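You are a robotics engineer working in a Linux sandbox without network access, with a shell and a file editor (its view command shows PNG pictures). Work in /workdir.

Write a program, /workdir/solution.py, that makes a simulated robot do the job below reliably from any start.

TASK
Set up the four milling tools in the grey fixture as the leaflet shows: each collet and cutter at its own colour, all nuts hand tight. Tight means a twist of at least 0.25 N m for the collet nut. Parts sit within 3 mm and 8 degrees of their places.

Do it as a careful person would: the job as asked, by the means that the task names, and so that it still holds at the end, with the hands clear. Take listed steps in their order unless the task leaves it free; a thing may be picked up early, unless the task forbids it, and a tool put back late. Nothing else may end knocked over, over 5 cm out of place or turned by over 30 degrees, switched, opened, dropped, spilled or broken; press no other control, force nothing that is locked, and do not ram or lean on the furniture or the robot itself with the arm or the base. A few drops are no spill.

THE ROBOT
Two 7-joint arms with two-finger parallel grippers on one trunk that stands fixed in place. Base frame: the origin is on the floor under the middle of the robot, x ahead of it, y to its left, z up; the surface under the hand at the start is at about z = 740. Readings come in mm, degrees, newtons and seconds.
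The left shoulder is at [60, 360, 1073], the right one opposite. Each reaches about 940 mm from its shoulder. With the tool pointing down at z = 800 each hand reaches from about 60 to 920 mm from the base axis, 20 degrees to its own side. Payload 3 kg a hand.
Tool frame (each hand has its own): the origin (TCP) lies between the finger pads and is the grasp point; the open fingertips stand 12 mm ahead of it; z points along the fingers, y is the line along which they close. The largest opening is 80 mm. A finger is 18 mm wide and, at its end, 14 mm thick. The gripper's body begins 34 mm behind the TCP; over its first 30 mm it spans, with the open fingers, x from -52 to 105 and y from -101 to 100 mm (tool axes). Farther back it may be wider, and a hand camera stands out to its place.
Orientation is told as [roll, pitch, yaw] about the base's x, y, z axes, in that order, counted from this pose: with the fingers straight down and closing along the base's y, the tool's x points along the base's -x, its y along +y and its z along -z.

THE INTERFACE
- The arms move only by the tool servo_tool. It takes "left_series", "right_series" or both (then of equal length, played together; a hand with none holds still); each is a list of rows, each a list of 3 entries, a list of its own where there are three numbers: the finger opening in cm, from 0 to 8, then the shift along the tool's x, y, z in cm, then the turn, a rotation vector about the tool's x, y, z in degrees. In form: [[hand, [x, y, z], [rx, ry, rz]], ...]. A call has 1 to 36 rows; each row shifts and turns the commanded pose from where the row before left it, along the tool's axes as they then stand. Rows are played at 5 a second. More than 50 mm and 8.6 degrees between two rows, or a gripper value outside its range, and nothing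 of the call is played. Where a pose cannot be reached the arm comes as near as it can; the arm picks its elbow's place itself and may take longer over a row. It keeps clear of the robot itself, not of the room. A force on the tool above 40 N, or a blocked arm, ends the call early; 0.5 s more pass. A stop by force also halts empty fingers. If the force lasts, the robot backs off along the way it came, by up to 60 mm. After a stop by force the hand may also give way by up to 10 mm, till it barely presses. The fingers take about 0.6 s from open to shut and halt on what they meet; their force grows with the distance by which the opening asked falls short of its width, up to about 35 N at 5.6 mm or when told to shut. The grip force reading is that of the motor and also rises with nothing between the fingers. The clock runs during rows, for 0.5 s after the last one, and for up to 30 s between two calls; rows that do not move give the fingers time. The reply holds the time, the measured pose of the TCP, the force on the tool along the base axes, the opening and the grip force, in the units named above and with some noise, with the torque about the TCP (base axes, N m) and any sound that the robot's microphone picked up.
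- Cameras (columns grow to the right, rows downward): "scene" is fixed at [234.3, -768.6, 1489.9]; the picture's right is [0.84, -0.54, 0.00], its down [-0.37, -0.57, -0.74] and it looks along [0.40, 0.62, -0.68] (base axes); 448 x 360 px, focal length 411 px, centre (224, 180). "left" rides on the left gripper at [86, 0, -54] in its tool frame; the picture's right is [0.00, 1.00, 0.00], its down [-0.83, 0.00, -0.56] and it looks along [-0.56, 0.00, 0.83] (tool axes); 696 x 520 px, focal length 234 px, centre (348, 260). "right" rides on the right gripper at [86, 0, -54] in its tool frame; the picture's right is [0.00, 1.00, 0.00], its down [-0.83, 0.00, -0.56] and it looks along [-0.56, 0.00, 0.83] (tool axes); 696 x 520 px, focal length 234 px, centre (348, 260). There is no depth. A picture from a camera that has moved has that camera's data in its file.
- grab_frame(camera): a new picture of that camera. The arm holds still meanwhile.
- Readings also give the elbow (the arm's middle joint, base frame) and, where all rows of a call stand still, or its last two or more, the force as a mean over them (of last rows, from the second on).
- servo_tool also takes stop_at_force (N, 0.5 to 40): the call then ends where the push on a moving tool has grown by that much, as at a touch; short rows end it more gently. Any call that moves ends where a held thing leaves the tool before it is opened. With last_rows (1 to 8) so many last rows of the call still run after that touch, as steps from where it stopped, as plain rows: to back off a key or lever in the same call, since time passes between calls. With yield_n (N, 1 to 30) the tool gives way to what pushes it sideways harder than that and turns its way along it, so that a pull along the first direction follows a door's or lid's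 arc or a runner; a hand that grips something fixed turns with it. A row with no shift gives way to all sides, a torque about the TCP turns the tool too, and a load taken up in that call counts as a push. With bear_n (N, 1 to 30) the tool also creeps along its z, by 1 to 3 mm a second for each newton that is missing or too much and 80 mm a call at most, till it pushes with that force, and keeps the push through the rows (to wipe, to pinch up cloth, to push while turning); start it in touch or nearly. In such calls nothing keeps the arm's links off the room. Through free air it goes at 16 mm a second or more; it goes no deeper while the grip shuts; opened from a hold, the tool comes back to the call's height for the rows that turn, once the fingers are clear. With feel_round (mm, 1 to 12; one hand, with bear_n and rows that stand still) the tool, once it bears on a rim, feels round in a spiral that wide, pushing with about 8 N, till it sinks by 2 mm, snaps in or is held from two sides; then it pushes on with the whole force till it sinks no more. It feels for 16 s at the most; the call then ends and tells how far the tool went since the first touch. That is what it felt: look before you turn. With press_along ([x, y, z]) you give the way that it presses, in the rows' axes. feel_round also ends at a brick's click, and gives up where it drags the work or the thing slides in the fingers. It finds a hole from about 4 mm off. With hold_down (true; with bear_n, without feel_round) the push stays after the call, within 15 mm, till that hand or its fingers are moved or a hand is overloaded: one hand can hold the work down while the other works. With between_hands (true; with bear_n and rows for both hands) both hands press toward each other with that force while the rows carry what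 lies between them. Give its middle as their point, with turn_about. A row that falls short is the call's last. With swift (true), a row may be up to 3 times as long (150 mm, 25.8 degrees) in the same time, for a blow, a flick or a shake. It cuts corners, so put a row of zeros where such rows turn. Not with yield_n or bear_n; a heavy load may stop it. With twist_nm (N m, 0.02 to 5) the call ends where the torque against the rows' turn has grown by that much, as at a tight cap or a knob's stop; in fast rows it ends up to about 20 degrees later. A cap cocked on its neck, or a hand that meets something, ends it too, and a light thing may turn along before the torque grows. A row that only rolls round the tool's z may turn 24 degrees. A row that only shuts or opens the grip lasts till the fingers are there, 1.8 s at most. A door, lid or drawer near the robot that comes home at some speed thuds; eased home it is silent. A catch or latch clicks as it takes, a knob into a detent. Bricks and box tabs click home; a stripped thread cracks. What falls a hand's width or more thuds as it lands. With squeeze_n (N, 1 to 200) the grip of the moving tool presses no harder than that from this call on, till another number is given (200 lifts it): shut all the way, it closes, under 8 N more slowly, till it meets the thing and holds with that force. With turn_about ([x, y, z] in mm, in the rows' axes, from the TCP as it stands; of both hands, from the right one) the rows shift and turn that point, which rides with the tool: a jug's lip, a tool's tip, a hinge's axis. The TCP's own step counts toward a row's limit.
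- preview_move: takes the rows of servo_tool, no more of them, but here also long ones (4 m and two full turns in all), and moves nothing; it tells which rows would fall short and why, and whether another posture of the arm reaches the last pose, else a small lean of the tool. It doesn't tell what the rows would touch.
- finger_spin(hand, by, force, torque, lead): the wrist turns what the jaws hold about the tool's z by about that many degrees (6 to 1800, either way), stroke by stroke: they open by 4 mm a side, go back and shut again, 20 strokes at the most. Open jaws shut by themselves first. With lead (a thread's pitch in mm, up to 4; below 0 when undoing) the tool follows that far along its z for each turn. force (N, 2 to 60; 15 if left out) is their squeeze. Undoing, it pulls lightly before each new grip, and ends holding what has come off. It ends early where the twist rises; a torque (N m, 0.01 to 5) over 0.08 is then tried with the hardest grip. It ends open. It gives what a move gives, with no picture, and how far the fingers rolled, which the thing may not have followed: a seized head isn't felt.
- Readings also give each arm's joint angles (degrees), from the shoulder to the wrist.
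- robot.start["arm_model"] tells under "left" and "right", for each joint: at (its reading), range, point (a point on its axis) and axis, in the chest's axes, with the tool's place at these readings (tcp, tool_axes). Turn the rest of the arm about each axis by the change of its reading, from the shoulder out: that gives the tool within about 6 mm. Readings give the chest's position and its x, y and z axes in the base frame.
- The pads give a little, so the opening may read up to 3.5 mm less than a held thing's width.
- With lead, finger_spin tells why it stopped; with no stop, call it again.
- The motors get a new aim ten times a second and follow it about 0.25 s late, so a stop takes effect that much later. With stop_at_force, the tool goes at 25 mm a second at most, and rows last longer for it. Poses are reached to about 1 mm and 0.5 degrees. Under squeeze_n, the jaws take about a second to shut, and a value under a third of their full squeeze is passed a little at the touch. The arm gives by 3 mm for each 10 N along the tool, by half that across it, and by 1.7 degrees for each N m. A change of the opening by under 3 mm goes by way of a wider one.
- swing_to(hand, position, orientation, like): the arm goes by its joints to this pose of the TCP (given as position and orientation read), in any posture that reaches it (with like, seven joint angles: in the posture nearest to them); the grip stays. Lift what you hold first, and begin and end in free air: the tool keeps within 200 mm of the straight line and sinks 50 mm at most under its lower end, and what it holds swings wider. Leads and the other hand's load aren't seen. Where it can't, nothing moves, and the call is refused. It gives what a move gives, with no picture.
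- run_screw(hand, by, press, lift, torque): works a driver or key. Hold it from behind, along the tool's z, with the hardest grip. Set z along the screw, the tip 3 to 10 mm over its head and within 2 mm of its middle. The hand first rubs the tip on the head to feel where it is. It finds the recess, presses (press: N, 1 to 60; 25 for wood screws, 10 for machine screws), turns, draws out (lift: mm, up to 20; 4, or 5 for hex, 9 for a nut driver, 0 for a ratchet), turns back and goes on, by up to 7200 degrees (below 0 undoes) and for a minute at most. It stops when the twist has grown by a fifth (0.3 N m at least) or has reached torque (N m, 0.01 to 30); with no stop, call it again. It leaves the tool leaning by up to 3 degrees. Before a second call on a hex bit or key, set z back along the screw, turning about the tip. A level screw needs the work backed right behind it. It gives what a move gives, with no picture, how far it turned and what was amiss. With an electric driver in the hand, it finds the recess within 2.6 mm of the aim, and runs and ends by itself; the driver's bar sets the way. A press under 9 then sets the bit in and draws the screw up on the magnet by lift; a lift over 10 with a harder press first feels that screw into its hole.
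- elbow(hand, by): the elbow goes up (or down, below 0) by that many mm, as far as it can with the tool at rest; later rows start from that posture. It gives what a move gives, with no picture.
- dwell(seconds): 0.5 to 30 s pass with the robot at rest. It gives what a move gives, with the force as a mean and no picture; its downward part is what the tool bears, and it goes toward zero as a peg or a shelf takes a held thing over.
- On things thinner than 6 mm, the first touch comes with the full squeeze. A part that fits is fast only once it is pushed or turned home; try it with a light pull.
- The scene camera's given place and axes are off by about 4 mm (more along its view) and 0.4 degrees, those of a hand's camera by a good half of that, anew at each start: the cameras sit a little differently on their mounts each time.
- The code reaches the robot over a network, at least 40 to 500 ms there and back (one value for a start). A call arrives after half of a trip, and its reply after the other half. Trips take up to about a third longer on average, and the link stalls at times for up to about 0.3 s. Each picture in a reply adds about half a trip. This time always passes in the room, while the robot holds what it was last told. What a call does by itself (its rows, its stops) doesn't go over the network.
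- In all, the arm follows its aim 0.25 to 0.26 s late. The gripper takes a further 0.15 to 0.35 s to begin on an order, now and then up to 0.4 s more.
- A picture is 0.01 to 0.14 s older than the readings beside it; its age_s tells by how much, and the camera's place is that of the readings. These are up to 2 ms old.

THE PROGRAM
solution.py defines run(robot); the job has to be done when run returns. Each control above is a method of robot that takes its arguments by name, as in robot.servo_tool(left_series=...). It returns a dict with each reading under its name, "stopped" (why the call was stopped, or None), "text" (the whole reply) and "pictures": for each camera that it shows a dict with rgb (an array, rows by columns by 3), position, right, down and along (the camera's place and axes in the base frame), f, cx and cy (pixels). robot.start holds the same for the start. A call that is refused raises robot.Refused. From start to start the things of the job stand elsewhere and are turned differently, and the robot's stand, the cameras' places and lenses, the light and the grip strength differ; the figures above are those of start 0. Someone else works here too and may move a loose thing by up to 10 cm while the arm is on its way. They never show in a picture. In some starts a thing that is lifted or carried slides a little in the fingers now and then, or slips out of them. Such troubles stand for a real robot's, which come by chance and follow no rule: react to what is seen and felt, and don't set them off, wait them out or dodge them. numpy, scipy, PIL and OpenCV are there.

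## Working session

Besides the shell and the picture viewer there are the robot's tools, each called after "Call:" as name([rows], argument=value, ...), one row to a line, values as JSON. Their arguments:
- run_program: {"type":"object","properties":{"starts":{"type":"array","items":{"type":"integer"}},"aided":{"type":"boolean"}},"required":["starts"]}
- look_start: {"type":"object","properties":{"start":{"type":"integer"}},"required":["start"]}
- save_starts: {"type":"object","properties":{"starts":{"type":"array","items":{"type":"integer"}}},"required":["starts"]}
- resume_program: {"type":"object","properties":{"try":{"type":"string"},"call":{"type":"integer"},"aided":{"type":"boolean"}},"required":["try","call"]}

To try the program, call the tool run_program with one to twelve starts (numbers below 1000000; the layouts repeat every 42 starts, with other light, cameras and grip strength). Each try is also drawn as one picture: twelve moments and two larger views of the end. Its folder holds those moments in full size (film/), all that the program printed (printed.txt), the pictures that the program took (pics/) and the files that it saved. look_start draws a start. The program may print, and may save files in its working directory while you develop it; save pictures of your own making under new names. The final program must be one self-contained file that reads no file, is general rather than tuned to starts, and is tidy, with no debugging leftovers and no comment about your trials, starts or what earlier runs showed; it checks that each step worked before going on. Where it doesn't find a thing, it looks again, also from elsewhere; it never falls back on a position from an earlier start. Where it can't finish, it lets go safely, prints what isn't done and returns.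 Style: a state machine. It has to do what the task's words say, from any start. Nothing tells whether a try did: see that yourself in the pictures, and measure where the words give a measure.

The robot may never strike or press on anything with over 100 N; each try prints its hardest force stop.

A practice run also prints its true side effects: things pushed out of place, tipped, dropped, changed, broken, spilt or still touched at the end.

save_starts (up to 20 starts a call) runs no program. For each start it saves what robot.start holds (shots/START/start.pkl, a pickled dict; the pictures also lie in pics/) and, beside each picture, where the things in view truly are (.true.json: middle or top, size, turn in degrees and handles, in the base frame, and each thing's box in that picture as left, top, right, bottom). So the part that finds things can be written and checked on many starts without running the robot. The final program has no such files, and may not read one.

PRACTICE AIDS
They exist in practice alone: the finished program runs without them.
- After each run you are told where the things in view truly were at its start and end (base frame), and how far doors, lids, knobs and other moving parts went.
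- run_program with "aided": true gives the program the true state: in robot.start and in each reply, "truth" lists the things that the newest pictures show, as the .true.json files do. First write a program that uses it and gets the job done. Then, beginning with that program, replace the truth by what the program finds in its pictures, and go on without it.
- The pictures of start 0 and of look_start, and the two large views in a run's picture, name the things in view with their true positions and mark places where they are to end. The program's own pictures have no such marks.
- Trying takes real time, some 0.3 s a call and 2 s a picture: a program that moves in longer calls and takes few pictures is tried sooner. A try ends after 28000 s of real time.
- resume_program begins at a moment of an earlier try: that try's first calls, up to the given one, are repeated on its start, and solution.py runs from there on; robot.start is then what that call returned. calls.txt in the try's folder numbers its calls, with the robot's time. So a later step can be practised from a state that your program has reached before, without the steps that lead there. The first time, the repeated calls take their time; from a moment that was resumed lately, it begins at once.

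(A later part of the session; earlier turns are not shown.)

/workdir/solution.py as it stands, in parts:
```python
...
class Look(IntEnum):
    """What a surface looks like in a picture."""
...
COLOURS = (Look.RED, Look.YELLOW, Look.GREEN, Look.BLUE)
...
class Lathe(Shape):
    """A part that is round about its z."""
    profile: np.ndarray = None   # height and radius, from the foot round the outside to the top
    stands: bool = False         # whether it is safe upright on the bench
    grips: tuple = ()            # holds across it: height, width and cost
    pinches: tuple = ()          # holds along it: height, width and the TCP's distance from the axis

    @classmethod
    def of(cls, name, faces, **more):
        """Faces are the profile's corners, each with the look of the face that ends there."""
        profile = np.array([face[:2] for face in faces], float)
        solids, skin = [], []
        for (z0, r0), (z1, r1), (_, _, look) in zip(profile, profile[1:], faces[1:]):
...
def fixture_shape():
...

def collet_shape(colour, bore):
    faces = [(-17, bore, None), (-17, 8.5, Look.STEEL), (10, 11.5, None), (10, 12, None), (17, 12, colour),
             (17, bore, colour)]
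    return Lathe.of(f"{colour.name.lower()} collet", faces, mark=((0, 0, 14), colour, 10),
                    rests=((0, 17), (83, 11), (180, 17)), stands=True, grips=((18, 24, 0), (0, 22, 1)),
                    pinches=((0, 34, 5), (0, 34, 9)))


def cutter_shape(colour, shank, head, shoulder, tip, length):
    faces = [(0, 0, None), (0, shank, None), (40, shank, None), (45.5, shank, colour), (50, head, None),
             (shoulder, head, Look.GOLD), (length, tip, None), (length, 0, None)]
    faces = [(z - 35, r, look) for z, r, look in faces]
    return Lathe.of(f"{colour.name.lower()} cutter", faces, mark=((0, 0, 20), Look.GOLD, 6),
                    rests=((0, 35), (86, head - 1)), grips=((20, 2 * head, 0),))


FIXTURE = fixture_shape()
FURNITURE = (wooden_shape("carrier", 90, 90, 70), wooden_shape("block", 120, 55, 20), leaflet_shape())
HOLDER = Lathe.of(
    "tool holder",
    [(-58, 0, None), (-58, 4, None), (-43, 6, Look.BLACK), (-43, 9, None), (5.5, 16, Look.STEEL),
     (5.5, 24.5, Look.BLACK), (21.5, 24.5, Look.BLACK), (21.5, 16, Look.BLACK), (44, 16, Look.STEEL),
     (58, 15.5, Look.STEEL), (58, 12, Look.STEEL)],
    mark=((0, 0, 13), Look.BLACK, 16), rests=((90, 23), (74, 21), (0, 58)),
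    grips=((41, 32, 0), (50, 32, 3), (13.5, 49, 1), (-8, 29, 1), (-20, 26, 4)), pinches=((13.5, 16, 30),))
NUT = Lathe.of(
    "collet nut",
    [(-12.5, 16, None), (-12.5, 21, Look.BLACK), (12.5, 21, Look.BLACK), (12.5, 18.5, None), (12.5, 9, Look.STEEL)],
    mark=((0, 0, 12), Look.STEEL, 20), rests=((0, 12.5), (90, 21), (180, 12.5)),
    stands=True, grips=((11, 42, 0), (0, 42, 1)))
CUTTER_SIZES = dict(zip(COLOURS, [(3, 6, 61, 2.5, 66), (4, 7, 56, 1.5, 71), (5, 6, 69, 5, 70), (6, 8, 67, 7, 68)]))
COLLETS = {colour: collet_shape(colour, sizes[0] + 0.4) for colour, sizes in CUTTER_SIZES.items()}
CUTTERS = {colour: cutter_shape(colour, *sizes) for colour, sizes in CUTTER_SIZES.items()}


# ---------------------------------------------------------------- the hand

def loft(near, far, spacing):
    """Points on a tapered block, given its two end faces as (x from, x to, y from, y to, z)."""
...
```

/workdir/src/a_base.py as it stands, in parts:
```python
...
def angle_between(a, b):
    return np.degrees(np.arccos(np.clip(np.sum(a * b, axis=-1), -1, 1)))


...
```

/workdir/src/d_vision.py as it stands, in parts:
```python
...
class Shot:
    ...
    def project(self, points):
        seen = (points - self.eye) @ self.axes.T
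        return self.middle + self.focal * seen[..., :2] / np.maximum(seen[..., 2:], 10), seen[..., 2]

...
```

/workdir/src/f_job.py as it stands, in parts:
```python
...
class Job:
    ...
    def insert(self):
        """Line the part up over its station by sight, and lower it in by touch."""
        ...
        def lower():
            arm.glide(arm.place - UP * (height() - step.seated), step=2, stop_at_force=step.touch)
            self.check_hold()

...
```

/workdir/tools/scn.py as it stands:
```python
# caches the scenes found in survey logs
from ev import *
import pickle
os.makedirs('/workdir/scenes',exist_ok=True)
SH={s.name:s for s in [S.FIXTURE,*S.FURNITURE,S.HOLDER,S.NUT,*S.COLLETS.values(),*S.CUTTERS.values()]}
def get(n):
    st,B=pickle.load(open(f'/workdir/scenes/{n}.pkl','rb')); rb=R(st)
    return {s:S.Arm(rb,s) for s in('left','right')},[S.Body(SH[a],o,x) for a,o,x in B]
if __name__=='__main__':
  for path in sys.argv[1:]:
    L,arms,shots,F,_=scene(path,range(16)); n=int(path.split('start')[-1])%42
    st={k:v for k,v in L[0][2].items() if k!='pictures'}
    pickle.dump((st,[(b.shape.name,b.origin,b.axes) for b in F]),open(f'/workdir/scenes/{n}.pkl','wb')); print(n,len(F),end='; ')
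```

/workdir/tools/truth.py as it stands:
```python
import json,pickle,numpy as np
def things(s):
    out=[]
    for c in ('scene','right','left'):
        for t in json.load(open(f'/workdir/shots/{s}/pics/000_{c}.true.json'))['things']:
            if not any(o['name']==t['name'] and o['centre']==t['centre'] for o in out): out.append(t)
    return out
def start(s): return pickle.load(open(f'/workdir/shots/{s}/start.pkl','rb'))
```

```bash
cd /workdir; cat tools/dev.py tools/build.sh tools/tr.sh tools/rv.py tools/prof.py; ls runs tools
```

```text
# ---- dev shim
import pickle as _pk, time as _tm, traceback as _tb
np.set_printoptions(precision=1,suppress=True,linewidth=170)
class _Log:
    def __init__(s,r):
        s._r=r; s.start=r.start; s.Refused=r.Refused; s.f=open('log.pkl','wb'); s.truth=r.start.get('truth'); s.n=0; s.last=r.start
        s._w('start',{},r.start)
    def _w(s,name,k,rep):
        rep=dict(rep)
        if 'pictures' in rep: rep['pictures']={c:{**p,'rgb':cv2.imencode('.png',p['rgb'])[1]} for c,p in rep['pictures'].items()}
        _pk.dump((name,k,rep),s.f); s.f.flush()
    def __getattr__(s,name):
        def f(**k):
            try: rep=getattr(s._r,name)(**k)
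            except s.Refused as e:
                s._w(name,k,{'refused':str(e)}); raise
            s.n+=1; s._w(name,k,rep); s.truth=rep.get('truth',s.truth)
            if 't' in rep: s.last=rep
            if name!='grab_frame' and (rep.get('stopped') or 'feel_round' in k or name=='finger_spin' or 'twist_nm' in k):
                h=k.get('hand') or ('left' if 'left_series' in k else 'right')
                _t('      #%d'%s.n,name[:6],[x for x in k if x in Arm.STOPS],str(rep['stopped'])[:70],'z',rep[h+'_position'][2],'F',rep[h+'_contact_force'],'w',rep[h+'_gripper_width'],rep.get('fingers rolled',''))
            if rep.get('sound') or rep.get('sounds'): _t('      #%d sound'%s.n,rep.get('sound') or rep.get('sounds'))
            return rep
        return f
_T=open('trace.txt','w')
def _t(*a): print(*a,file=_T,flush=True)
_N={'ball nose cutter':'red cutter','taper cutter':'yellow cutter','end cutter':'green cutter','roughing cutter':'blue cutter'}
def _err(b):
    c=[t for t in _L.truth or [] if _N.get(t['name'],t['name'])==b.shape.name]
    if not c: return ''
    t=min(c,key=lambda t:np.linalg.norm(t['centre']-b.origin))
    o=b.at([0,0,t['size'][2]/2-35]) if 'cutter' in t['name'] else b.origin
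    return f"err {o-t['centre']} tilt {angle_between(b.axis,UP):.1f}/{t['tilt']}"
def _wrap(name):
    f=getattr(Job,name)
    def g(s):
        m=s.move
        _t(f"#{_L.n} t={_L.last['t']:.0f} cpu={_tm.process_time():.0f} {name}",*([m.part.shape.name,m.part.origin,m.arm.side,f'cost {m.cost:.1f} w{m.pick.widths} lean {angle_between(m.pick.axes[:,2],-UP):.0f}',m.target.station.colour.name if m.target.station else 'aside'] if name=='pick' else []))
        if name=='choose': _pk.dump((_L.n,[(b.shape.name,b.origin,b.axes) for b in s.bench.bodies()],[(x.done,len(x.parts)) for x in s.bench.stations],[a.mount_error for a in s.arms]),open('state%04d.pkl'%_L.n,'wb'))
        try: r=f(s)
        except Setback as e: _t('   SETBACK',e); raise
        if name=='survey': _t('   found',len(s.bench.furniture),len(s.bench.loose),'least',min([round(b.grade,2) for b in s.bench.loose],default=0),[a.mount_error for a in s.arms])
        return r
    setattr(Job,name,g)
for _s in State:
    if _s.value: _wrap(_s.value)
_review=Bench.review
def _rv(s,body,shot,*a,**k):
    r=_review(s,body,shot,*a,**k); _t(f'   see #{_L.n} {body.shape.name} g={r.grade:.2f} moved',r.origin-body.origin,f'{angle_between(r.axis,body.axis):.1f}',_err(r))
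    _pk.dump((_L.n,(body.shape.name,body.origin,body.axes),[(b.shape.name,b.origin,b.axes) for b in s.bodies(body)+list(k.get('before',()))],a,shot.arm.mount_error),_RV); _RV.flush()
    return r
_RV=open('reviews.pkl','wb')
Bench.review=_rv
def run(robot):
    global _L
    _L=_Log(robot); job=Job(_L); Job.MOST_SETBACKS=4
    if 'RESUME' in globals():
        SH={s.name:s for s in [FIXTURE,*FURNITURE,HOLDER,NUT,*COLLETS.values(),*CUTTERS.values()]}
        n,B,done,me=_pk.loads(RESUME); B=[Body(SH[a],o,x) for a,o,x in B]; b=job.bench; b.fixture=B.pop(0)
        while B and B[0].shape in FURNITURE: x=B.pop(0); b.furniture[x.shape]=x
        for (c,y),(d,np_) in zip(SOCKETS.items(),done):
            st=Station(c,b.fixture.at([0,y,0]),[B.pop(0) for _ in range(np_)],d); b.stations.append(st)
            if d: st.foot[:2]=st.parts[-1].origin[:2]
        b.loose=B
        for a,m in zip(job.arms,me): a.mount_error=m
        job.arm=max(job.arms,key=lambda a:np.abs(a.posture-Arm.PARK).max())
        sv=Job.survey
        def first(s): Job.survey=sv; return State.CHOOSE
        Job.survey=first
    try: job.run()
    except Exception: _t(_tb.format_exc()); print(_tb.format_exc()[-600:])
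    _t(f"end #{_L.n} t={_L.last['t']:.0f} cpu={_tm.process_time():.0f} setbacks {job.setbacks}")
#!/bin/bash
# build.sh [dev [state.pkl]] : concatenates src/*.py into solution.py (with the logging shim if dev)
cd /workdir
cat src/*.py > solution.py
if [ "$1" = dev ]; then cat tools/dev.py >> solution.py; fi
if [ -n "$2" ]; then python3 -c "print('RESUME='+repr(open('$2','rb').read()))" >> solution.py; fi
#!/bin/bash
# compact trace
sed -e 's/stopped in row/row/; s/(left hand): //; s/(right hand): //; s/the force on the tool changed by as [a-z]*/touch/; s/the torque grew by the amount asked; t[a-z]*/twist/; s/servo_ //; s/\[.stop_at_force.\]//; s/  */ /g; s/tool holder/holder/; s/collet nut/nut/; s/ cpu=[0-9]*//' $1/trace.txt | grep -v 'choose$' | cut -c1-170
# replays the close looks of a run
from scn import *
import pickle
from dataclasses import replace
from lg import log
def reviews(path):
    L=log(path); rb=R(L[0][2]); out=[]
    with open(path+'/reviews.pkl','rb') as f:
        while True:
            try: n,b,others,a,me=pickle.load(f)
            except EOFError: break
            _,k,r=L[n]; arm=S.Arm(rb,k['camera']); arm.mount_error=me; arm.reply=next(x[2] for x in L[n::-1] if 'left_position' in x[2])
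            sh=S.Shot(arm,r['pictures'][k['camera']]); sh.rgb=r['pictures'][k['camera']]['rgb']; sh.truth=r.get('truth'); sh.n=n
            body=S.Body(SH[b[0]],*b[1:]); sh.others=[S.Body(SH[x],o,y) for x,o,y in others]; sh.hide_behind(S.solids_of(sh.others)); out.append((body,sh,a))
    return out
def crop(sh,bodies,half=70,scale=4,plain=False):
    im=draw(sh,[] if plain else bodies,scale); u,v=(sh.project(bodies[0].origin)[0]*scale).astype(int); h=half*scale
    im=cv2.copyMakeBorder(im,h,h,h,h,0); return im[max(v,0):v+2*h,max(u,0):u+2*h]
def true_of(b,sh):
    return min([t for t in sh.truth if tname(t)==b.shape.name],key=lambda t:np.linalg.norm(t['centre']-b.origin))
# joint fit of lathe profiles to close shots with truth
from rv import *
def lathe(name,prof): return S.Lathe.of(name,[(z,r,S.Look.STEEL) for z,r in prof],mark=None)
def data(runs):
    D=[]
    for run in runs:
        seen=set()
        for b,sh,a in reviews(run):
            if not sh.truth: continue
            sh.run=run
            for x in [b]+sh.others:
                if isinstance(x.shape,S.Lathe) and np.linalg.norm(x.origin-sh.eye)<215 and (sh.n,x.shape.name,tuple((x.origin/20).round())) not in seen and any(tname(t)==x.shape.name for t in sh.truth):
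                    t=true_of(x,sh); seen.add((sh.n,x.shape.name,tuple((x.origin/20).round())))
                    if abs(S.angle_between(x.axis,S.UP)-t['tilt'])>2 or np.linalg.norm(x.origin-t['centre'])>4: continue
                    c=np.array(t['centre'],float)+(x.axis*(35-t['size'][2]/2) if 'cutter' in t['name'] else 0)
                    oth=[y for y in [b]+sh.others if np.linalg.norm(y.origin-x.origin)>3]
                    D.append((replace(x,origin=c),sh,oth))
    return D
def refine(D,name,prof,fixed=(),rounds=7):
    prof=np.array(prof,float); p0=prof.copy(); items=[[b,b,sh,o] for b,sh,o in D if b.shape.name in name]
    for it in range(rounds):
        sp=lathe('x',prof); n=prof.size; A=np.eye(n)/.8**2; g=-A@(prof-p0).ravel(); back=[]; reach=3 if it<3 else 2; tot=0
        for j in fixed: A[j,j]+=1e6
        for x in items:
            b0,b,sh,o=x; b=replace(b,shape=sp); sh.hide_behind(S.solids_of(o)); P,rates,sl=sh.compare(b,reach)
            gaps,cl=S.nearest_edges(sl); w=cl/(1+(gaps/.6)**2); tot+=w.sum()
            loc=(P-b.origin)@b.axes; zr=np.c_[loc[:,2],np.hypot(loc[:,0],loc[:,1])]; rad=S.unit(loc*[1,1,0])@b.axes.T
            d=prof[1:]-prof[:-1]; u=np.clip(((zr[:,None]-prof[:-1])*d).sum(2)/((d*d).sum(1)+1e-9),0,1); k=np.linalg.norm(prof[:-1]+u[...,None]*d-zr[:,None],axis=2).argmin(1); i=np.arange(len(P)); u=u[i,k]
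            J=np.zeros((len(P),len(prof),2)); e=np.c_[rates@b.axis,(rates*rad).sum(1)]; J[i,k]+=e*(1-u)[:,None]; J[i,k+1]+=e*u[:,None]; J=J.reshape(len(P),n)
            K=np.c_[rates,np.radians(np.cross(P-b.origin,rates))]; pr=S.doubt((.9,.9,.5),.7); gone=np.r_[b.origin-b0.origin,S.turn_between(b0.axes,b.axes)]
            H=np.linalg.inv(K.T*w@K+pr); h=K.T*w@gaps-pr@gone; C=J.T*w@K
            A+=J.T*w@J-C@H@C.T; g+=J.T*w@gaps-C@H@h; back.append((H,h,C))
        st=np.linalg.solve(A,g); prof+=st.reshape(-1,2)
        for x,(H,h,C) in zip(items,back):
            s=H@(h-C.T@st); x[1]=replace(x[1],shape=sp,origin=x[1].origin+s[:3],axes=S.turned(s[3:])@x[1].axes)
    sd=np.sqrt(np.diag(np.linalg.inv(A))).reshape(-1,2)
    print(name[0],len(items),'w',round(tot),' '.join(f'({z:.1f},{r:.1f})'+('?' if s.max()>.4 else '') for (z,r),s in zip(prof,sd)),'shift',np.mean([x[1].origin-x[0].origin for x in items],0))
    return items
if __name__=='__main__':
    D=data(sys.argv[1:]); ims=[]
    def go(names,prof,fixed=()):
        it=refine(D,names,prof,fixed); it.sort(key=lambda x:np.linalg.norm(x[1].origin-x[2].eye))
        for x in (it[0],it[min(len(it)-1,len(it)//2)]):
            sh=x[2]; sh.hide_behind(S.solids_of(x[3])); keep=sh.rgb; sh.rgb=np.clip(255*(keep/255)**.7,0,255).astype(np.uint8)
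            half=int(np.clip(234*(x[1].shape.top+12)/np.linalg.norm(x[1].origin-sh.eye),25,130)); ims.append(cv2.resize(crop(sh,[x[1]],half,4),(330,330),interpolation=cv2.INTER_AREA)); sh.rgb=keep
    go(['collet nut'],[(-12.5,16),(-12.5,20),(-11.5,21),(9.5,21),(12.5,18.5),(12.5,9)])
    go([c+' collet' for c in('red','yellow','green','blue')],[(-17,4),(-17,8.5),(7.5,12),(10,12),(16.5,12),(17,11.3),(17,0)])
    go(['red cutter'],[(-35,0),(-35,2.5),(-34.3,3),(5,3),(10,3),(13,3),(23,6),(27,5.7),(30,3.3),(31,0)])
    go(['yellow cutter'],[(-35,0),(-35,3.5),(-34.3,4),(5,4),(10,4),(12,4),(15,7),(20,7),(36,2),(36,0)])
    go(['green cutter'],[(-35,0),(-35,4.5),(-34.3,5),(5,5),(10,5),(12,5),(14,6),(35,6),(35,0)])
    go(['blue cutter'],[(-35,0),(-35,5.5),(-34.3,6),(5,6),(10,6),(12,6),(14,8),(33,7.7),(33,0)])
    go(['tool holder'],[(-58,0),(-58,3),(-55,5.5),(-50,5.5),(-46,5),(-43,9),(5.5,16),(5.5,24.5),(21.5,24.5),(21.5,16),(44,16),(58,15.5),(58,12)])
    mont(ims,4)
runs:
002_start1
005_start0
006_start0
007_start0
008_start0
009_start0
010_start0
011_start1
011_start12
011_start13
011_start15
011_start18
011_start2
011_start24
011_start32
011_start35
011_start38
011_start4
011_start41
012_start0
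013_start2
013_start24

tools:
build.sh
dev.py
dry.py
ef.py
ev.py
evall.sh
kin.py
lg.py
lib0.py
m1.pkl
m1.py
m2.pkl
m2.py
m3.py
off.py
prof.py
rv.py
scn.py
top.py
tr.sh
truth.py
vz.py
```

```bash
cd /workdir/tools; python3 - <<'E'
import re
s=open('prof.py').read()
s=s.replace("if abs(S.angle_between(x.axis,S.UP)","px=sh.project(x.origin)[0]\n                    if not (20<px[0]<676 and 20<px[1]<440) or abs(S.angle_between(x.axis,S.UP)")
open('prof.py','w').write(s)
E
time python3 prof.py ../runs/013_start2 ../runs/013_start24 ../runs/012_start0; cat scn.py | head -40
```

```text
collet nut 11 w 933 (-12.5,16.0)? (-11.9,20.7)? (-11.5,20.9) (10.0,20.6) (12.4,18.3) (12.4,8.9) shift [ 0.1  -0.32  0.03]
red collet 46 w 2204 (-17.0,4.0)? (-16.0,9.3) (7.9,11.7) (9.5,11.9) (16.4,12.1) (16.7,11.9) (17.0,-0.0)? shift [-0.58 -0.22  0.  ]
red cutter 10 w 574 (-35.0,0.0)? (-34.8,2.4)? (-34.0,2.9)? (4.9,2.9) (10.7,3.3) (13.3,4.3) (22.2,6.0) (26.6,5.5) (30.0,3.2) (31.0,0.0)? shift [-0.62 -0.02  0.01]
yellow cutter 11 w 682 (-35.0,0.0)? (-34.8,3.3)? (-33.9,3.9)? (5.4,4.0) (10.1,4.1) (12.0,4.0)? (14.3,6.6) (20.5,7.1) (36.2,1.9) (36.0,-0.0)? shift [-0.56 -0.19  0.04]
green cutter 7 w 392 (-35.0,0.0)? (-34.8,4.3)? (-34.0,4.9)? (5.0,5.0) (10.3,4.9)? (12.0,5.1)? (13.3,5.6) (35.1,5.6) (35.0,0.0) shift [-0.34 -0.55  0.01]
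blue cutter 10 w 534 (-35.0,0.0)? (-35.1,5.8)? (-34.4,6.2)? (4.5,6.0) (10.6,5.8)? (11.5,6.2)? (14.3,7.8) (32.6,7.3) (33.0,-0.0)? shift [-0.54 -0.05 -0.02]
tool holder 64 w 7478 (-58.0,0.0)? (-57.9,3.3) (-55.5,5.4) (-50.2,5.1) (-46.6,3.5) (-42.2,8.7) (6.2,15.8) (6.4,24.6) (21.7,24.7) (22.1,15.8) (43.3,15.9) (58.0,15.0) (58.2,12.4) shift [-0.17  0.03  0.01]
# caches the scenes found in survey logs
from ev import *
import pickle
os.makedirs('/workdir/scenes',exist_ok=True)
SH={s.name:s for s in [S.FIXTURE,*S.FURNITURE,S.HOLDER,S.NUT,*S.COLLETS.values(),*S.CUTTERS.values()]}
def get(n):
    st,B=pickle.load(open(f'/workdir/scenes/{n}.pkl','rb')); rb=R(st)
    return {s:S.Arm(rb,s) for s in('left','right')},[S.Body(SH[a],o,x) for a,o,x in B]
if __name__=='__main__':
  for path in sys.argv[1:]:
    L,arms,shots,F,_=scene(path,range(16)); n=int(path.split('start')[-1])%42
    st={k:v for k,v in L[0][2].items() if k!='pictures'}
    pickle.dump((st,[(b.shape.name,b.origin,b.axes) for b in F]),open(f'/workdir/scenes/{n}.pkl','wb')); print(n,len(F),end='; ')
real	0m24.426s
user	0m23.038s
sys	0m1.361s
```

View /workdir/viz/a.png

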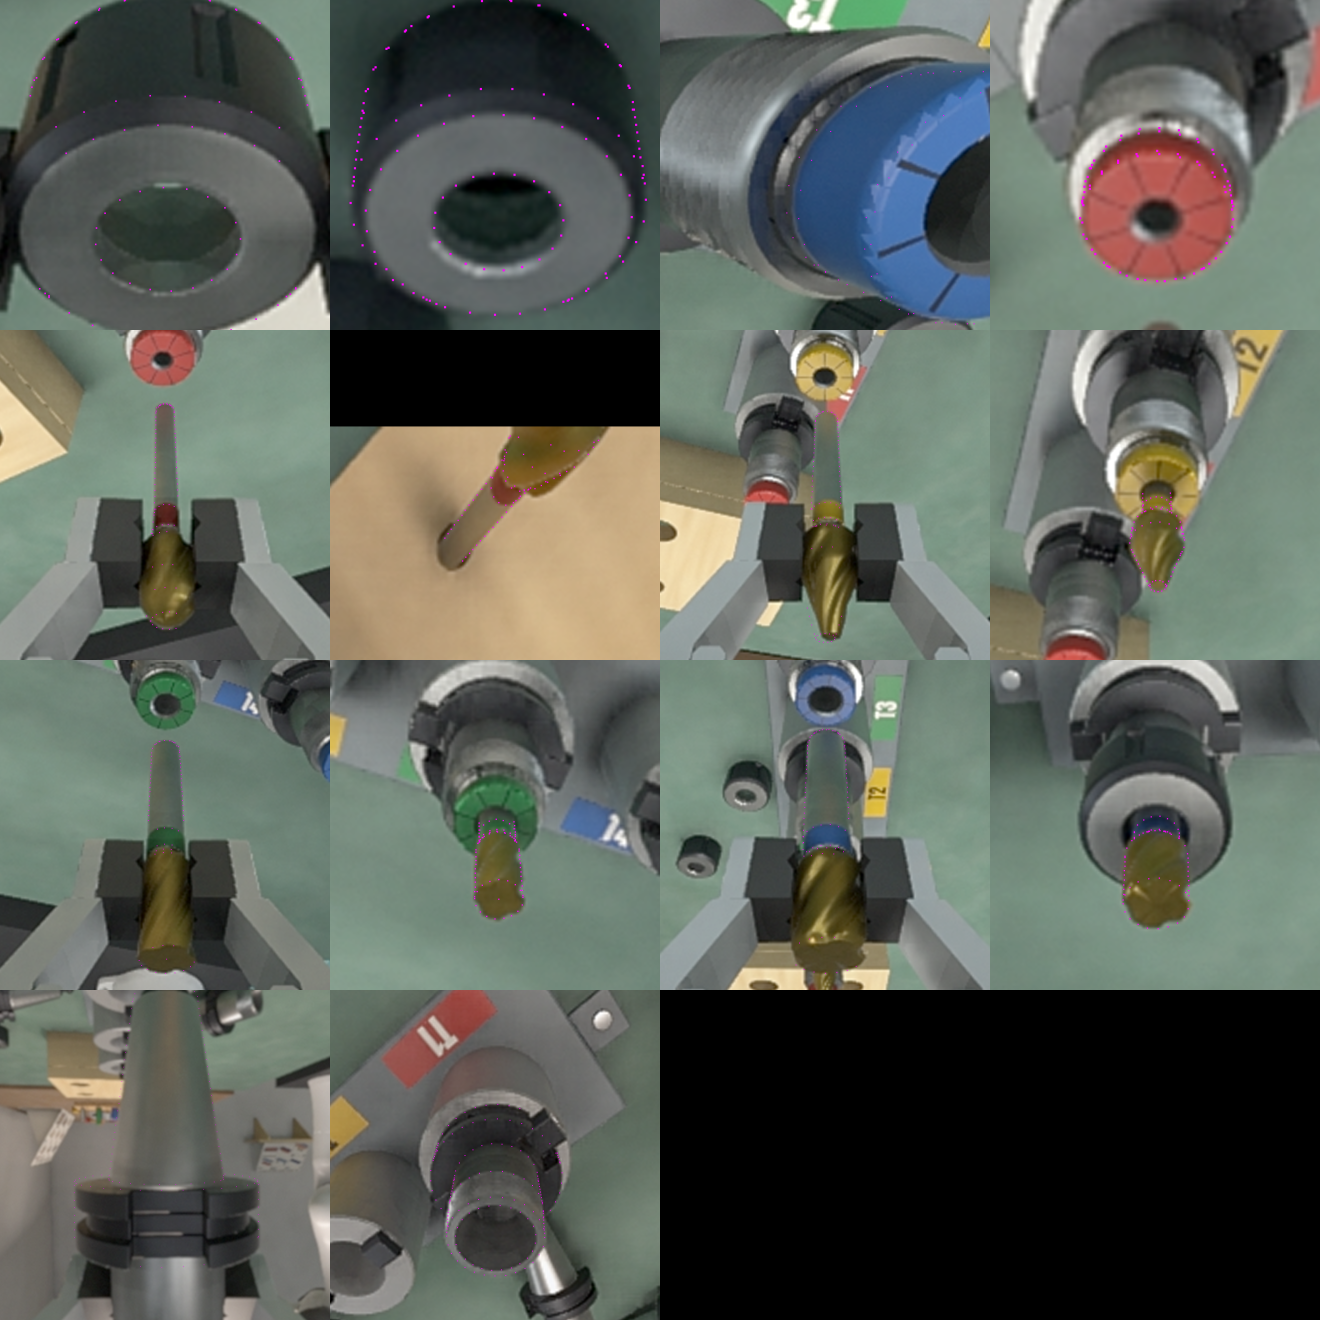

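```bash
cd /workdir; tools/tr.sh runs/013_start2; cat runs/013_start2/printed.txt | tail -20
```

```text
#0 t=0 survey
 found 3 16 least 0.57 [array([ 0.2, 1.3, -4.9, 0.1, 0. , 0.5]), array([-0.3, 0.2, 1.9, -0.1, -0.1, -0.1])]
#53 t=64 pick holder [603.4 267.6 804. ] right cost 1.8 w32 lean 20 BLUE
 see #56 holder g=0.64 moved [-2.3 -0.6 0. ] 0.2 err [-0.9 -1. 0. ] tilt 0.2/0
#62 t=106 insert
 see #67 holder g=0.52 moved [-0.7 -0.7 -1.1] 0.6 err [-1.7 -0.1 -1.1] tilt 0.5/0
 #70 row 36 touch z 863.2 F [-0.2, -0.8, -2.4] w 31.5 
#72 t=124 seat
 #81 ['twist_nm'] None z 866.1 F [1.3, 3.7, 8.1] w 30.9 
 #82 ['twist_nm'] row 31 twist z 858.6 F [0.2, 0.6, -0.4] w 30.8 
#84 t=151 check
 see #86 holder g=0.57 moved [ 0. 0.9 -0.6] 0.7 err [-0.6 0.5 -0.6] tilt 0.7/0
#86 t=152 pick holder [400.6 60.3 762.1] left cost 3.8 w32 lean 40 RED
 see #93 holder g=0.62 moved [ 0.6 -0.7 -0.7] 0.8 err [ 0.2 -0.4 -1.6] tilt 90.6/90
#98 t=181 insert
 see #103 holder g=0.60 moved [0.7 0.3 0.1] 0.2 err [ 0. -1. 0.9] tilt 0.2/1
 #109 row 3 touch z 864.8 F [1.1, 0.9, -3.7] w 31.5 
#111 t=203 seat
 #121 ['twist_nm'] row 31 twist z 858.1 F [-1.1, 1.7, 0.8] w 31.1 
#123 t=223 check
 see #125 holder g=0.57 moved [ 0.7 -0.5 -0.3] 0.8 err [ 0.8 -0.6 -0.4] tilt 0.8/0
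#125 t=224 pick holder [543.3 36.9 762.1] left cost 3.5 w32 lean 40 YELLOW
 see #130 holder g=0.60 moved [ 1. 0.1 -1.9] 1.4 err [ 1.3 0. -2.8] tilt 91.4/90
#137 t=242 insert
 see #143 holder g=0.60 moved [ 0.1 -0.5 0.7] 2.4 err [-0.3 -1.7 0.5] tilt 2.2/4
 #148 row 36 touch z 862.0 F [0.5, 0.9, -3.9] w 31.8 
#150 t=264 seat
 #159 ['twist_nm'] row 29 twist z 857.6 F [0.3, -0.1, 0.1] w 30.7 
#161 t=283 check
 see #163 holder g=0.58 moved [ 1. -0.7 0.2] 0.7 err [ 0.8 -0.3 0.2] tilt 0.7/0
#163 t=284 pick holder [789.7 138.2 763. ] left cost 4.5 w16 lean 1 aside
 see #166 holder g=0.69 moved [ 0.5 -0.3 -1.1] 0.3 err [ 1.3 -0.1 -1. ] tilt 90.6/90
#172 t=297 put_down
#181 t=311 pick holder [458.9 21.3 760.6] left cost 0.4 w32 lean 0 aside
 see #185 holder g=0.65 moved [0.2 1.7 1.4] 0.6 err [ 1.1 1. -1. ] tilt 90.5/90
#191 t=334 put_down
 #195 row 14 touch z 770.1 F [-0.2, -0.1, -3.0] w 31.4 
#199 t=345 pick holder [463.5 20.4 762. ] left cost 3.9 w32 lean 22 GREEN
 see #205 holder g=0.70 moved [-0.5 -0.4 -0.7] 8.5 err [2. 0. 0.3] tilt 73.6/74
#210 t=367 insert
 see #216 holder g=0.37 moved [ 0.7 0.4 -1.9] 1.0 err [1.4 0.4 0.5] tilt 0.8/1
 #221 row 36 touch z 865.0 F [1.7, 2.2, -2.2] w 31.5 
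#223 t=388 seat
 #231 ['twist_nm'] None z 865.7 F [-0.7, 3.6, 10.0] w 31.0 
 #232 ['twist_nm'] None z 865.6 F [-4.4, 3.8, 12.1] w 31.0 
 #233 ['twist_nm'] None z 865.7 F [-0.9, 0.7, 11.2] w 31.0 
 #234 ['twist_nm'] None z 865.2 F [-1.0, 2.3, 12.1] w 30.3 
 #235 ['twist_nm'] row 31 twist z 857.5 F [1.4, 0.9, 1.3] w 30.8 
#237 t=439 check
 see #239 holder g=0.54 moved [1.5 0. 0.3] 0.5 err [1. 0.1 0.3] tilt 0.5/0
#239 t=439 pick yellow collet [ 533.8 -349.6 757. ] right cost 1.6 w24 lean 0 YELLOW
 see #244 yellow collet g=0.58 moved [-0.5 0.3 0.1] 0.1 err [-0.7 -0.3 0.1] tilt 0.1/0
#249 t=458 insert
 see #253 yellow collet g=0.49 moved [-0.4 -3.2 1.8] 2.4 err [-0.4 -4.3 1.5] tilt 2.5/0
 see #253 holder g=0.49 moved [-1.1 -0.3 0.1] 0.2 err [-1.3 0.2 0.1] tilt 0.2/0
 #258 row 4 touch z 907.3 F [0.1, 0.8, -0.5] w 23.5 
 #259 ['feel_round'] row 3 it sank and bears again, or is held fro z 884.4 F [0.0, -0.9, 1.3] w 23.8 
 #260 row 2 touch z 884.4 F [0.9, 0.1, -0.8] w 23.8 
#262 t=481 check
 see #264 yellow collet g=0.43 moved [ 0.5 -0.4 2.9] 3.1 err [-0.8 -2.3 2.9] tilt 3.1/0
#264 t=482 pick blue collet [ 544.2 -456.2 763. ] right cost 1.1 w24 lean 0 BLUE
 see #268 blue collet g=0.60 moved [-0.4 -0.4 0. ] 0.2 err [-1.2 -0.6 -0. ] tilt 0.2/0
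#273 t=496 insert
 see #277 blue collet g=0.48 moved [ 0.6 -3.4 2.4] 2.7 err [ 1. -4.6 2.5] tilt 2.5/2
 see #277 holder g=0.48 moved [-0.9 0.2 -0.2] 0.1 err [-1.5 -0.1 -0.2] tilt 0.1/0
 #280 row 4 touch z 908.1 F [0.6, 0.1, 0.7] w 23.0 
 #281 ['feel_round'] row 3 it sank and bears again, or is held fro z 884.4 F [0.5, -0.7, -0.5] w 23.0 
 #282 row 2 touch z 884.4 F [0.6, -0.7, 0.1] w 23.0 
#284 t=512 check
 see #286 blue collet g=0.50 moved [0.4 1. 0.7] 1.9 err [-1.1 -1.1 0.7] tilt 1.9/0
#286 t=513 pick green collet [ 664. -448.6 762.9] right cost 1.2 w24 lean 10 GREEN
 see #289 green collet g=0.60 moved [-0.9 -0.1 0.1] 0.2 err [-0.9 -0.8 -0. ] tilt 0.2/0
#295 t=526 insert
 see #300 green collet g=0.46 moved [-1.9 -1.4 1.9] 0.3 err [-3. -1.9 2. ] tilt 0.7/1
 see #300 holder g=0.53 moved [-0.5 0.3 0.2] 0.2 err [-1. 0.3 0.2] tilt 0.2/0
 #303 row 14 touch z 887.5 F [-1.0, -1.1, -1.3] w 23.7 
#305 t=539 check
 see #307 green collet g=0.52 moved [ 0.4 -0.6 1.9] 2.6 err [-0.6 -1.3 1.9] tilt 2.6/0
#307 t=539 pick red collet [ 687.4 -303.8 757. ] right cost 2.0 w24 lean 20 RED
 see #311 red collet g=0.57 moved [-0.4 0.1 -0.1] 0.1 err [-1. -0.7 -0.1] tilt 0.1/0
#316 t=553 insert
 see #320 red collet g=0.52 moved [-0.4 0.4 0.5] 0.5 err [-1.2 0.1 0.5] tilt 0.6/1
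 see #320 holder g=0.50 moved [-0.6 0.2 -0. ] 0.1 err [-0.5 0.1 -0. ] tilt 0.1/0
 #325 row 14 touch z 886.5 F [-0.4, -0.1, -0.5] w 23.7 
#327 t=566 check
 see #329 red collet g=0.47 moved [ 0.3 -0.1 0.8] 1.6 err [-1.2 -0. 0.8] tilt 1.6/0
#329 t=567 pick yellow cutter [ 667.4 -508.7 781. ] right cost 0.4 w14 lean 0 YELLOW
 see #332 yellow cutter g=0.68 moved [-0.9 1.5 -0.1] 0.2 err [-0.5 0.7 0.4] tilt 0.2/0
#337 t=582 insert
 see #341 yellow cutter g=0.62 moved [-1.4 2.1 -2.4] 7.3 err [-2. 1.8 -3. ] tilt 7.2/1
 see #341 holder g=0.45 moved [-1.3 0.5 0. ] 0.3 err [-1.5 -0. 0. ] tilt 0.3/0
 #346 row 10 touch z 927.3 F [0.2, 0.3, -0.5] w 12.5 
 #347 ['feel_round'] row 3 it sank and bears again, or is held fro z 902.3 F [-0.6, 0.9, 1.3] w 12.4 
#350 t=603 check
 see #352 yellow cutter g=0.50 moved [-0.3 1.6 -0.5] 0.2 err [-0.8 0.6 0. ] tilt 0.2/0
#352 t=603 pick green cutter [ 487.8 -519.5 781. ] right cost 0.4 w12 lean 0 GREEN
 see #355 green cutter g=0.62 moved [-1.3 -0.5 0. ] 0.1 err [-1.5 0. 0.1] tilt 0.1/0
#361 t=618 insert
 see #365 green cutter g=0.66 moved [-0.4 -0.3 0.7] 1.5 err [-0.9 -0.6 0.5] tilt 1.4/0
 see #365 holder g=0.52 moved [-0.2 0.1 0.1] 0.4 err [-1.6 -0.9 0.1] tilt 0.4/0
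 #368 row 19 touch z 903.5 F [-0.1, -0.1, 0.1] w 11.2 
#370 t=632 check
 see #372 green cutter g=0.51 moved [-0.4 -1.1 -1.7] 2.2 err [-1. -1. -1.7] tilt 2.2/0
#372 t=633 pick blue cutter [ 607.5 -512.5 781. ] right cost 0.4 w16 lean 0 BLUE
 see #375 blue cutter g=0.60 moved [-1. 0.6 0. ] 0.2 err [-0.5 0.1 0. ] tilt 0.2/0
#383 t=650 insert
 see #387 blue cutter g=0.44 moved [-0.8 0.6 -0.1] 1.2 err [-0.9 -0.5 -0.4] tilt 1.4/1
 see #387 holder g=0.46 moved [-0.6 1.6 -0.2] 0.1 err [-1.3 0.2 -0.1] tilt 0.1/0
 #392 row 19 touch z 903.2 F [0.1, -0.5, -1.1] w 15.4 
#394 t=665 check
 see #396 blue cutter g=0.38 moved [-1. 2.7 -5.2] 2.9 err [-0.3 2.9 -5.1] tilt 2.9/0
#396 t=666 check
 see #399 blue cutter g=0.50 moved [-2.8 0.7 -2.6] 0.7 err [-2.1 0.9 -2.5] tilt 0.7/0
#399 t=668 pick red cutter [ 547.7 -515.9 781. ] right cost 0.4 w12 lean 0 RED
 see #403 red cutter g=0.62 moved [-1.5 0.2 0.2] 0.1 err [-0.8 0.3 0.2] tilt 0.1/0
#409 t=684 insert
 see #414 red cutter g=0.71 moved [-2.3 0.4 -1.6] 0.5 err [-2.6 0.8 -1.9] tilt 0.8/1
 see #414 holder g=0.51 moved [-1.1 -0.2 -0. ] 0.1 err [-1. -0.4 -0. ] tilt 0.1/0
 #419 row 9 touch z 925.3 F [-0.2, 0.3, -0.6] w 11.3 
 #420 ['feel_round'] None z 898.9 F [-3.6, -2.2, 7.9] w 11.0 
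 #421 row 2 touch z 898.9 F [-0.8, -0.8, -0.6] w 11.0 
#423 t=717 check
 see #425 red cutter g=0.48 moved [-1.8 1.3 -5.8] 2.9 err [-3.7 0.9 -5.8] tilt 2.9/0
#425 t=718 check
 see #428 red cutter g=0.52 moved [-1.1 1.5 -3.5] 1.4 err [-3.1 1.1 -3.6] tilt 1.4/0
#428 t=720 check
 see #431 red cutter g=0.49 moved [ 1.7 0.6 -0.7] 0.8 err [-0.3 0.2 -0.7] tilt 0.8/0
#431 t=725 pick nut [ 796.9 -195.6 752.4] right cost 2.0 w42 lean 10 BLUE
 see #435 nut g=0.67 moved [ 0.2 -0.1 -0.3] 0.2 err [ 0.1 -0.7 0.1] tilt 0.2/0
#441 t=742 insert
 see #445 nut g=0.60 moved [ 0.5 -0.5 -0.7] 0.7 err [ 0.3 -0.4 -0.6] tilt 0.5/0
 see #445 holder g=0.51 moved [-0.5 0.5 0.2] 0.2 err [-0.2 -0.9 0.2] tilt 0.2/0
 #450 row 32 touch z 890.6 F [-0.8, 0.8, 0.1] w 40.4 
#452 t=758 tighten
 #461 finger ['torque'] None z 890.7 F [0.5, -0.7, 0.2] w 63.7 840.0
 #462 finger ['torque'] None z 890.1 F [0.2, -0.2, 0.2] w 63.3 840.0
 #463 finger ['torque'] the twist at the wrist rose to the torque asked for z 891.7 F [1.5, 0.1, -0.3] w 61.1 362.0
#465 t=948 check
 see #467 nut g=0.58 moved [ 2.4 0.3 -4.1] 1.4 err [ 1.2 -0.6 -4.1] tilt 1.4/0
#467 t=949 tighten
 #475 [] row 1 the force on the tool passed its limit z 898.8 F [-0.5, -0.5, 0.0] w 15.3 
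 SETBACK the right arm was stopped: row 1 the force on the tool passed its limit at 40 N (the readings are from after the stop); the commanded pose is now the measured on
#475 t=960 recover
#477 t=962 survey
 found 3 3 least 0.64 [array([ 0.2, 1.3, -4.9, 0.1, 0. , 0.5]), array([-0.3, 0.2, 1.9, -0.1, -0.1, -0.1])]
#528 t=1025 tighten
 #539 finger ['torque'] the grip shut on nothing z 899.0 F [0.1, 0.3, -0.3] w 15.5 11.0
 SETBACK the nut does not come tight
#541 t=1069 recover
#543 t=1072 survey
 found 3 3 least 0.64 [array([ 0.2, 1.3, -4.9, 0.1, 0. , 0.5]), array([-0.3, 0.2, 1.9, -0.1, -0.1, -0.1])]
#594 t=1135 tighten
 #605 finger ['torque'] the grip shut on nothing z 900.5 F [0.6, 0.3, 0.1] w 15.6 11.0
 SETBACK the nut does not come tight
#607 t=1178 recover
#609 t=1181 survey
 found 3 3 least 0.64 [array([ 0.2, 1.3, -4.9, 0.1, 0. , 0.5]), array([-0.3, 0.2, 1.9, -0.1, -0.1, -0.1])]
#660 t=1239 tighten
 #668 finger ['torque'] the force on the tool passed its limit at 40 N (the readings are from z 898.8 F [-0.7, -0.3, -0.3] w 15.2 21.0
 SETBACK the nut does not come tight
#670 t=1280 recover
#672 t=1282 survey
 found 3 3 least 0.64 [array([ 0.2, 1.3, -4.9, 0.1, 0. , 0.5]), array([-0.3, 0.2, 1.9, -0.1, -0.1, -0.1])]
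#723 t=1343 tighten
 #733 [] row 1 the force on the tool passed its limit z 899.1 F [-2.0, 0.9, 1.0] w 15.4 
 SETBACK the right arm was stopped: row 1 the force on the tool passed its limit at 40 N (the readings are from after the stop); the commanded pose is now the measured on
#733 t=1367 recover
#735 t=1370 finish
end #736 t=1373 setbacks 5
Setback in tighten: the right arm was stopped: stopped in row 1 (right hand): the force on the tool passed its limit at 40 N (the readings are from after the stop); the commanded pose is now the measured one
Setback in tighten: the nut does not come tight
Setback in tighten: the nut does not come tight
Setback in tighten: the nut does not come tight
Setback in tighten: the right arm was stopped: stopped in row 1 (right hand): the force on the tool passed its limit at 40 N (the readings are from after the stop); the commanded pose is now the measured one
Not done at the red socket: collet nut.
Not done at the yellow socket: collet nut.
Not done at the green socket: collet nut.
Not done at the blue socket: collet nut.
```

```bash
cd /workdir; python3 - <<'E'
s=open('src/b_shapes.py').read()
a=s.index('def collet_shape'); b=s.index('FIXTURE = fixture_shape()')
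s=s[:a]+'''def collet_shape(colour, bore):
    faces = [(-17, bore, None), (-17, 9, Look.STEEL), (9.5, 11.9, None), (17, 12, colour), (17, bore + 1.3, colour)]
    return Lathe.of(f"{colour.name.lower()} collet", faces, mark=((0, 0, 14), colour, 10),
                    rests=((0, 17), (84, 11), (180, 17)), stands=True, grips=((18, 24, 8, 0), (0, 22, 8, 1)),
                    pinches=((0, 34, 5), (0, 34, 9)))


def cutter_shape(colour, shank, head):
    """The head is the profile of the cutting end."""
    faces = [(-35, 0, None), (-35, shank - 0.6, None), (-34.2, shank, None), (5, shank, None), (10.3, shank, colour),
             (11.5, shank, None), *[(z, r, Look.GOLD if r > 5 else None) for z, r in head], (head[-1][0], 0, None)]
    width = 2 * max(r for _, r in head)
    return Lathe.of(f"{colour.name.lower()} cutter", faces, mark=((0, 0, 20), Look.GOLD, 6),
                    rests=((0, 35), (86, width / 2 - 1)), grips=((20, width, 8, 0),))


'''+s[b:]
a=s.index('HOLDER = Lathe.of('); b=s.index('# ---------------------------------------------------------------- the hand')
s=s[:a]+'''HOLDER = Lathe.of(
    "tool holder",
    [(-58, 0, None), (-58, 3.3, None), (-55.5, 5.4, None), (-50.2, 5.2, Look.BLACK), (-46.6, 3.5, None),
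     (-42.2, 8.7, None), (6.2, 15.8, Look.STEEL), (6.2, 24.6, Look.BLACK), (21.8, 24.6, Look.BLACK),
     (21.8, 15.9, Look.BLACK), (43.3, 15.9, Look.STEEL), (58, 15.1, Look.STEEL), (58, 12.3, Look.STEEL)],
    mark=((0, 0, 13), Look.BLACK, 16), rests=((90, 23), (74, 21), (0, 58), (180, 58)),
    grips=((41, 32, 0, 0), (50, 31, 0, 4), (14, 49, 8, 1), (-8, 28, 4, 1), (-20, 25, 0, 4)), pinches=((14, 16, 30),))
NUT = Lathe.of(
    "collet nut",
    [(-12.5, 16, None), (-12.5, 20.8, Look.BLACK), (10, 20.7, Look.BLACK), (12.5, 18.3, None), (12.5, 8.9, Look.STEEL)],
    mark=((0, 0, 12), Look.STEEL, 20), rests=((0, 12.5), (90, 21), (180, 12.5)),
    stands=True, grips=((11, 42, 8, 0), (0, 42, 8, 1)))
SHANKS = dict(zip(COLOURS, (3, 4, 5, 6)))
HEADS = dict(zip(COLOURS, ([(13.5, 4.4), (22, 6), (26.6, 5.6), (31, 2.6)], [(14.3, 6.7), (20.5, 7), (36, 1.9)],
                           [(13.5, 5.7), (35, 5.7)], [(14.3, 7.8), (33, 7.4)])))
COLLETS = {colour: collet_shape(colour, SHANKS[colour]) for colour in COLOURS}
CUTTERS = {colour: cutter_shape(colour, SHANKS[colour], HEADS[colour]) for colour in COLOURS}


'''+s[b:]
s=s.replace("# holds across it: height, width and cost","# holds across it: height, width, how far the TCP may stop short, and cost")
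open('src/b_shapes.py','w').write(s)
E
cat tools/ev.py tools/evall.sh tools/dry.py; python3 - <<'E'
import sys; sys.path.insert(0,'/workdir/tools')
from truth import *
import numpy as np
print(sorted({round(t['centre'][2],1) for s in list(range(44))+[84] for t in (things(s) if True else []) if 'fixture' in t['name']}))
E
```

```text
import sys; sys.path.insert(0,'/workdir/tools')
from off import *
def scene(path,which=None):
    L,arms,shots=replay(path,which=which)
    F=[S.find_furniture(S.FIXTURE,shots,((300,950),(-700,600)))]; area=S.BENCH+F[0].origin[:2,None]
    for x in shots: x.hide_behind(S.solids_of(F))
    F=[S.fit(F[0],shots,S.FLAT,(8,6,4,3,2,2),list(arms.values()))]
    for sh in S.FURNITURE:
        for x in shots: x.hide_behind(S.solids_of(F))
        F.append(S.find_furniture(sh,shots,area))
    rej=[]
    for w in ({S.HOLDER:4},{S.NUT:4},dict.fromkeys(S.COLLETS.values(),1),dict.fromkeys(S.CUTTERS.values(),1)):
        F+=S.find_parts(w,shots,F,area,S.LIKELY); rej+=getattr(S.find_parts,'last',[])
    return L,arms,shots,F,rej
if __name__=='__main__':
  for path in sys.argv[1:]:
    t0=time.time(); L,arms,shots,F,rej=scene(path); T=truth(L)
    print(path.split('/')[-1],'%.0fs'%(time.time()-t0),*[f'{b.grade:.2f}' for b in F[:4]],end='')
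    o=[]
    for t in T:
        n=tname(t)
        if n in('leaflet','plywood carrier','collet block'): continue
        c=[b for b in F if b.shape.name==n]
        b=min(c,key=lambda b:np.linalg.norm(b.origin-tcentre(t))) if c else None
        if b is None or np.linalg.norm(b.origin-tcentre(t))>8: o.append(f'**MISS {n} {t["centre"]} {t["tilt"]}**'); continue
        e=np.linalg.norm(b.origin-tcentre(t)); a=abs(S.angle_between(b.axis,S.UP)-t['tilt'])
        o.append(f'{e:.1f}'+(f'/{a:.0f}' if a>1.5 else '')+f':{b.grade*100:.0f}')
    fp=[(round(b.grade,2),b.shape.name,b.origin.round().tolist()) for b in rej if not any(np.linalg.norm(b.origin-tcentre(t))<15 and tname(t)==b.shape.name for t in T) and not S.collides(b,F[:4])]
    print('    ',*o,'| FP',*sorted(fp,reverse=True)[:2])
cd /workdir; a=("$@"); n=$(( (${#a[@]}+1)/2 ))
python tools/ev.py "${a[@]:0:$n}" > /tmp/1.txt 2>&1 & python tools/ev.py "${a[@]:$n}" > /tmp/2.txt 2>&1; wait; cat /tmp/1.txt /tmp/2.txt
# dry run of the planner on cached scenes (no physics)
from scn import *
from dataclasses import replace
def dry(n,verbose=False):
    arms,F=get(n); A=list(arms.values()); B=S.Bench(A); B.fixture=F[0]; B.furniture={b.shape:b for b in F[1:4]}; B.loose=F[4:]
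    B.stations=[S.Station(c,F[0].at([0,y,0])) for c,y in S.SOCKETS.items()]; out=A[1]; o=[]; t0=time.time()
    while B.stage<4 and len(o)<26:
        m=B.next_move(out)
        if not m: o.append(f'**STUCK {[(p.shape.name,p.origin.round().tolist()) for p in B.loose if p.shape in B.wanted(B.stage)]}**'); break
        out=m.arm; B.loose.remove(m.part); st=m.target.station
        lean=S.angle_between(m.pick.axes[:,2],-S.UP)
        tag=f'{m.arm.side[0]}{m.cost:.0f}'+(f'/{lean:.0f}' if lean>15 and m.part.shape is not S.HOLDER else '')
        if st:
            st.parts.append(st.seated(S.STEPS[st.done])); st.done+=1; o.append(tag+(' |' if B.stage==st.done else ''))
        else:
            held=m.part.within(m.pick.places,m.pick.axes); d=S.drops_of(m.arm,held,m.pick.widths,m.target,B.solids())[0]
            B.loose.append(held.carried(d.places,d.axes)); o.append(f'[{m.part.shape.name.split()[-1]}@{m.part.origin[0]:.0f},{m.part.origin[1]:.0f} w{m.pick.widths} {tag}]')
    print(n,'%.0fs'%(time.time()-t0),*o,flush=True)
if __name__=='__main__':
    for n in sys.argv[1:]: dry(int(n))
[]
```

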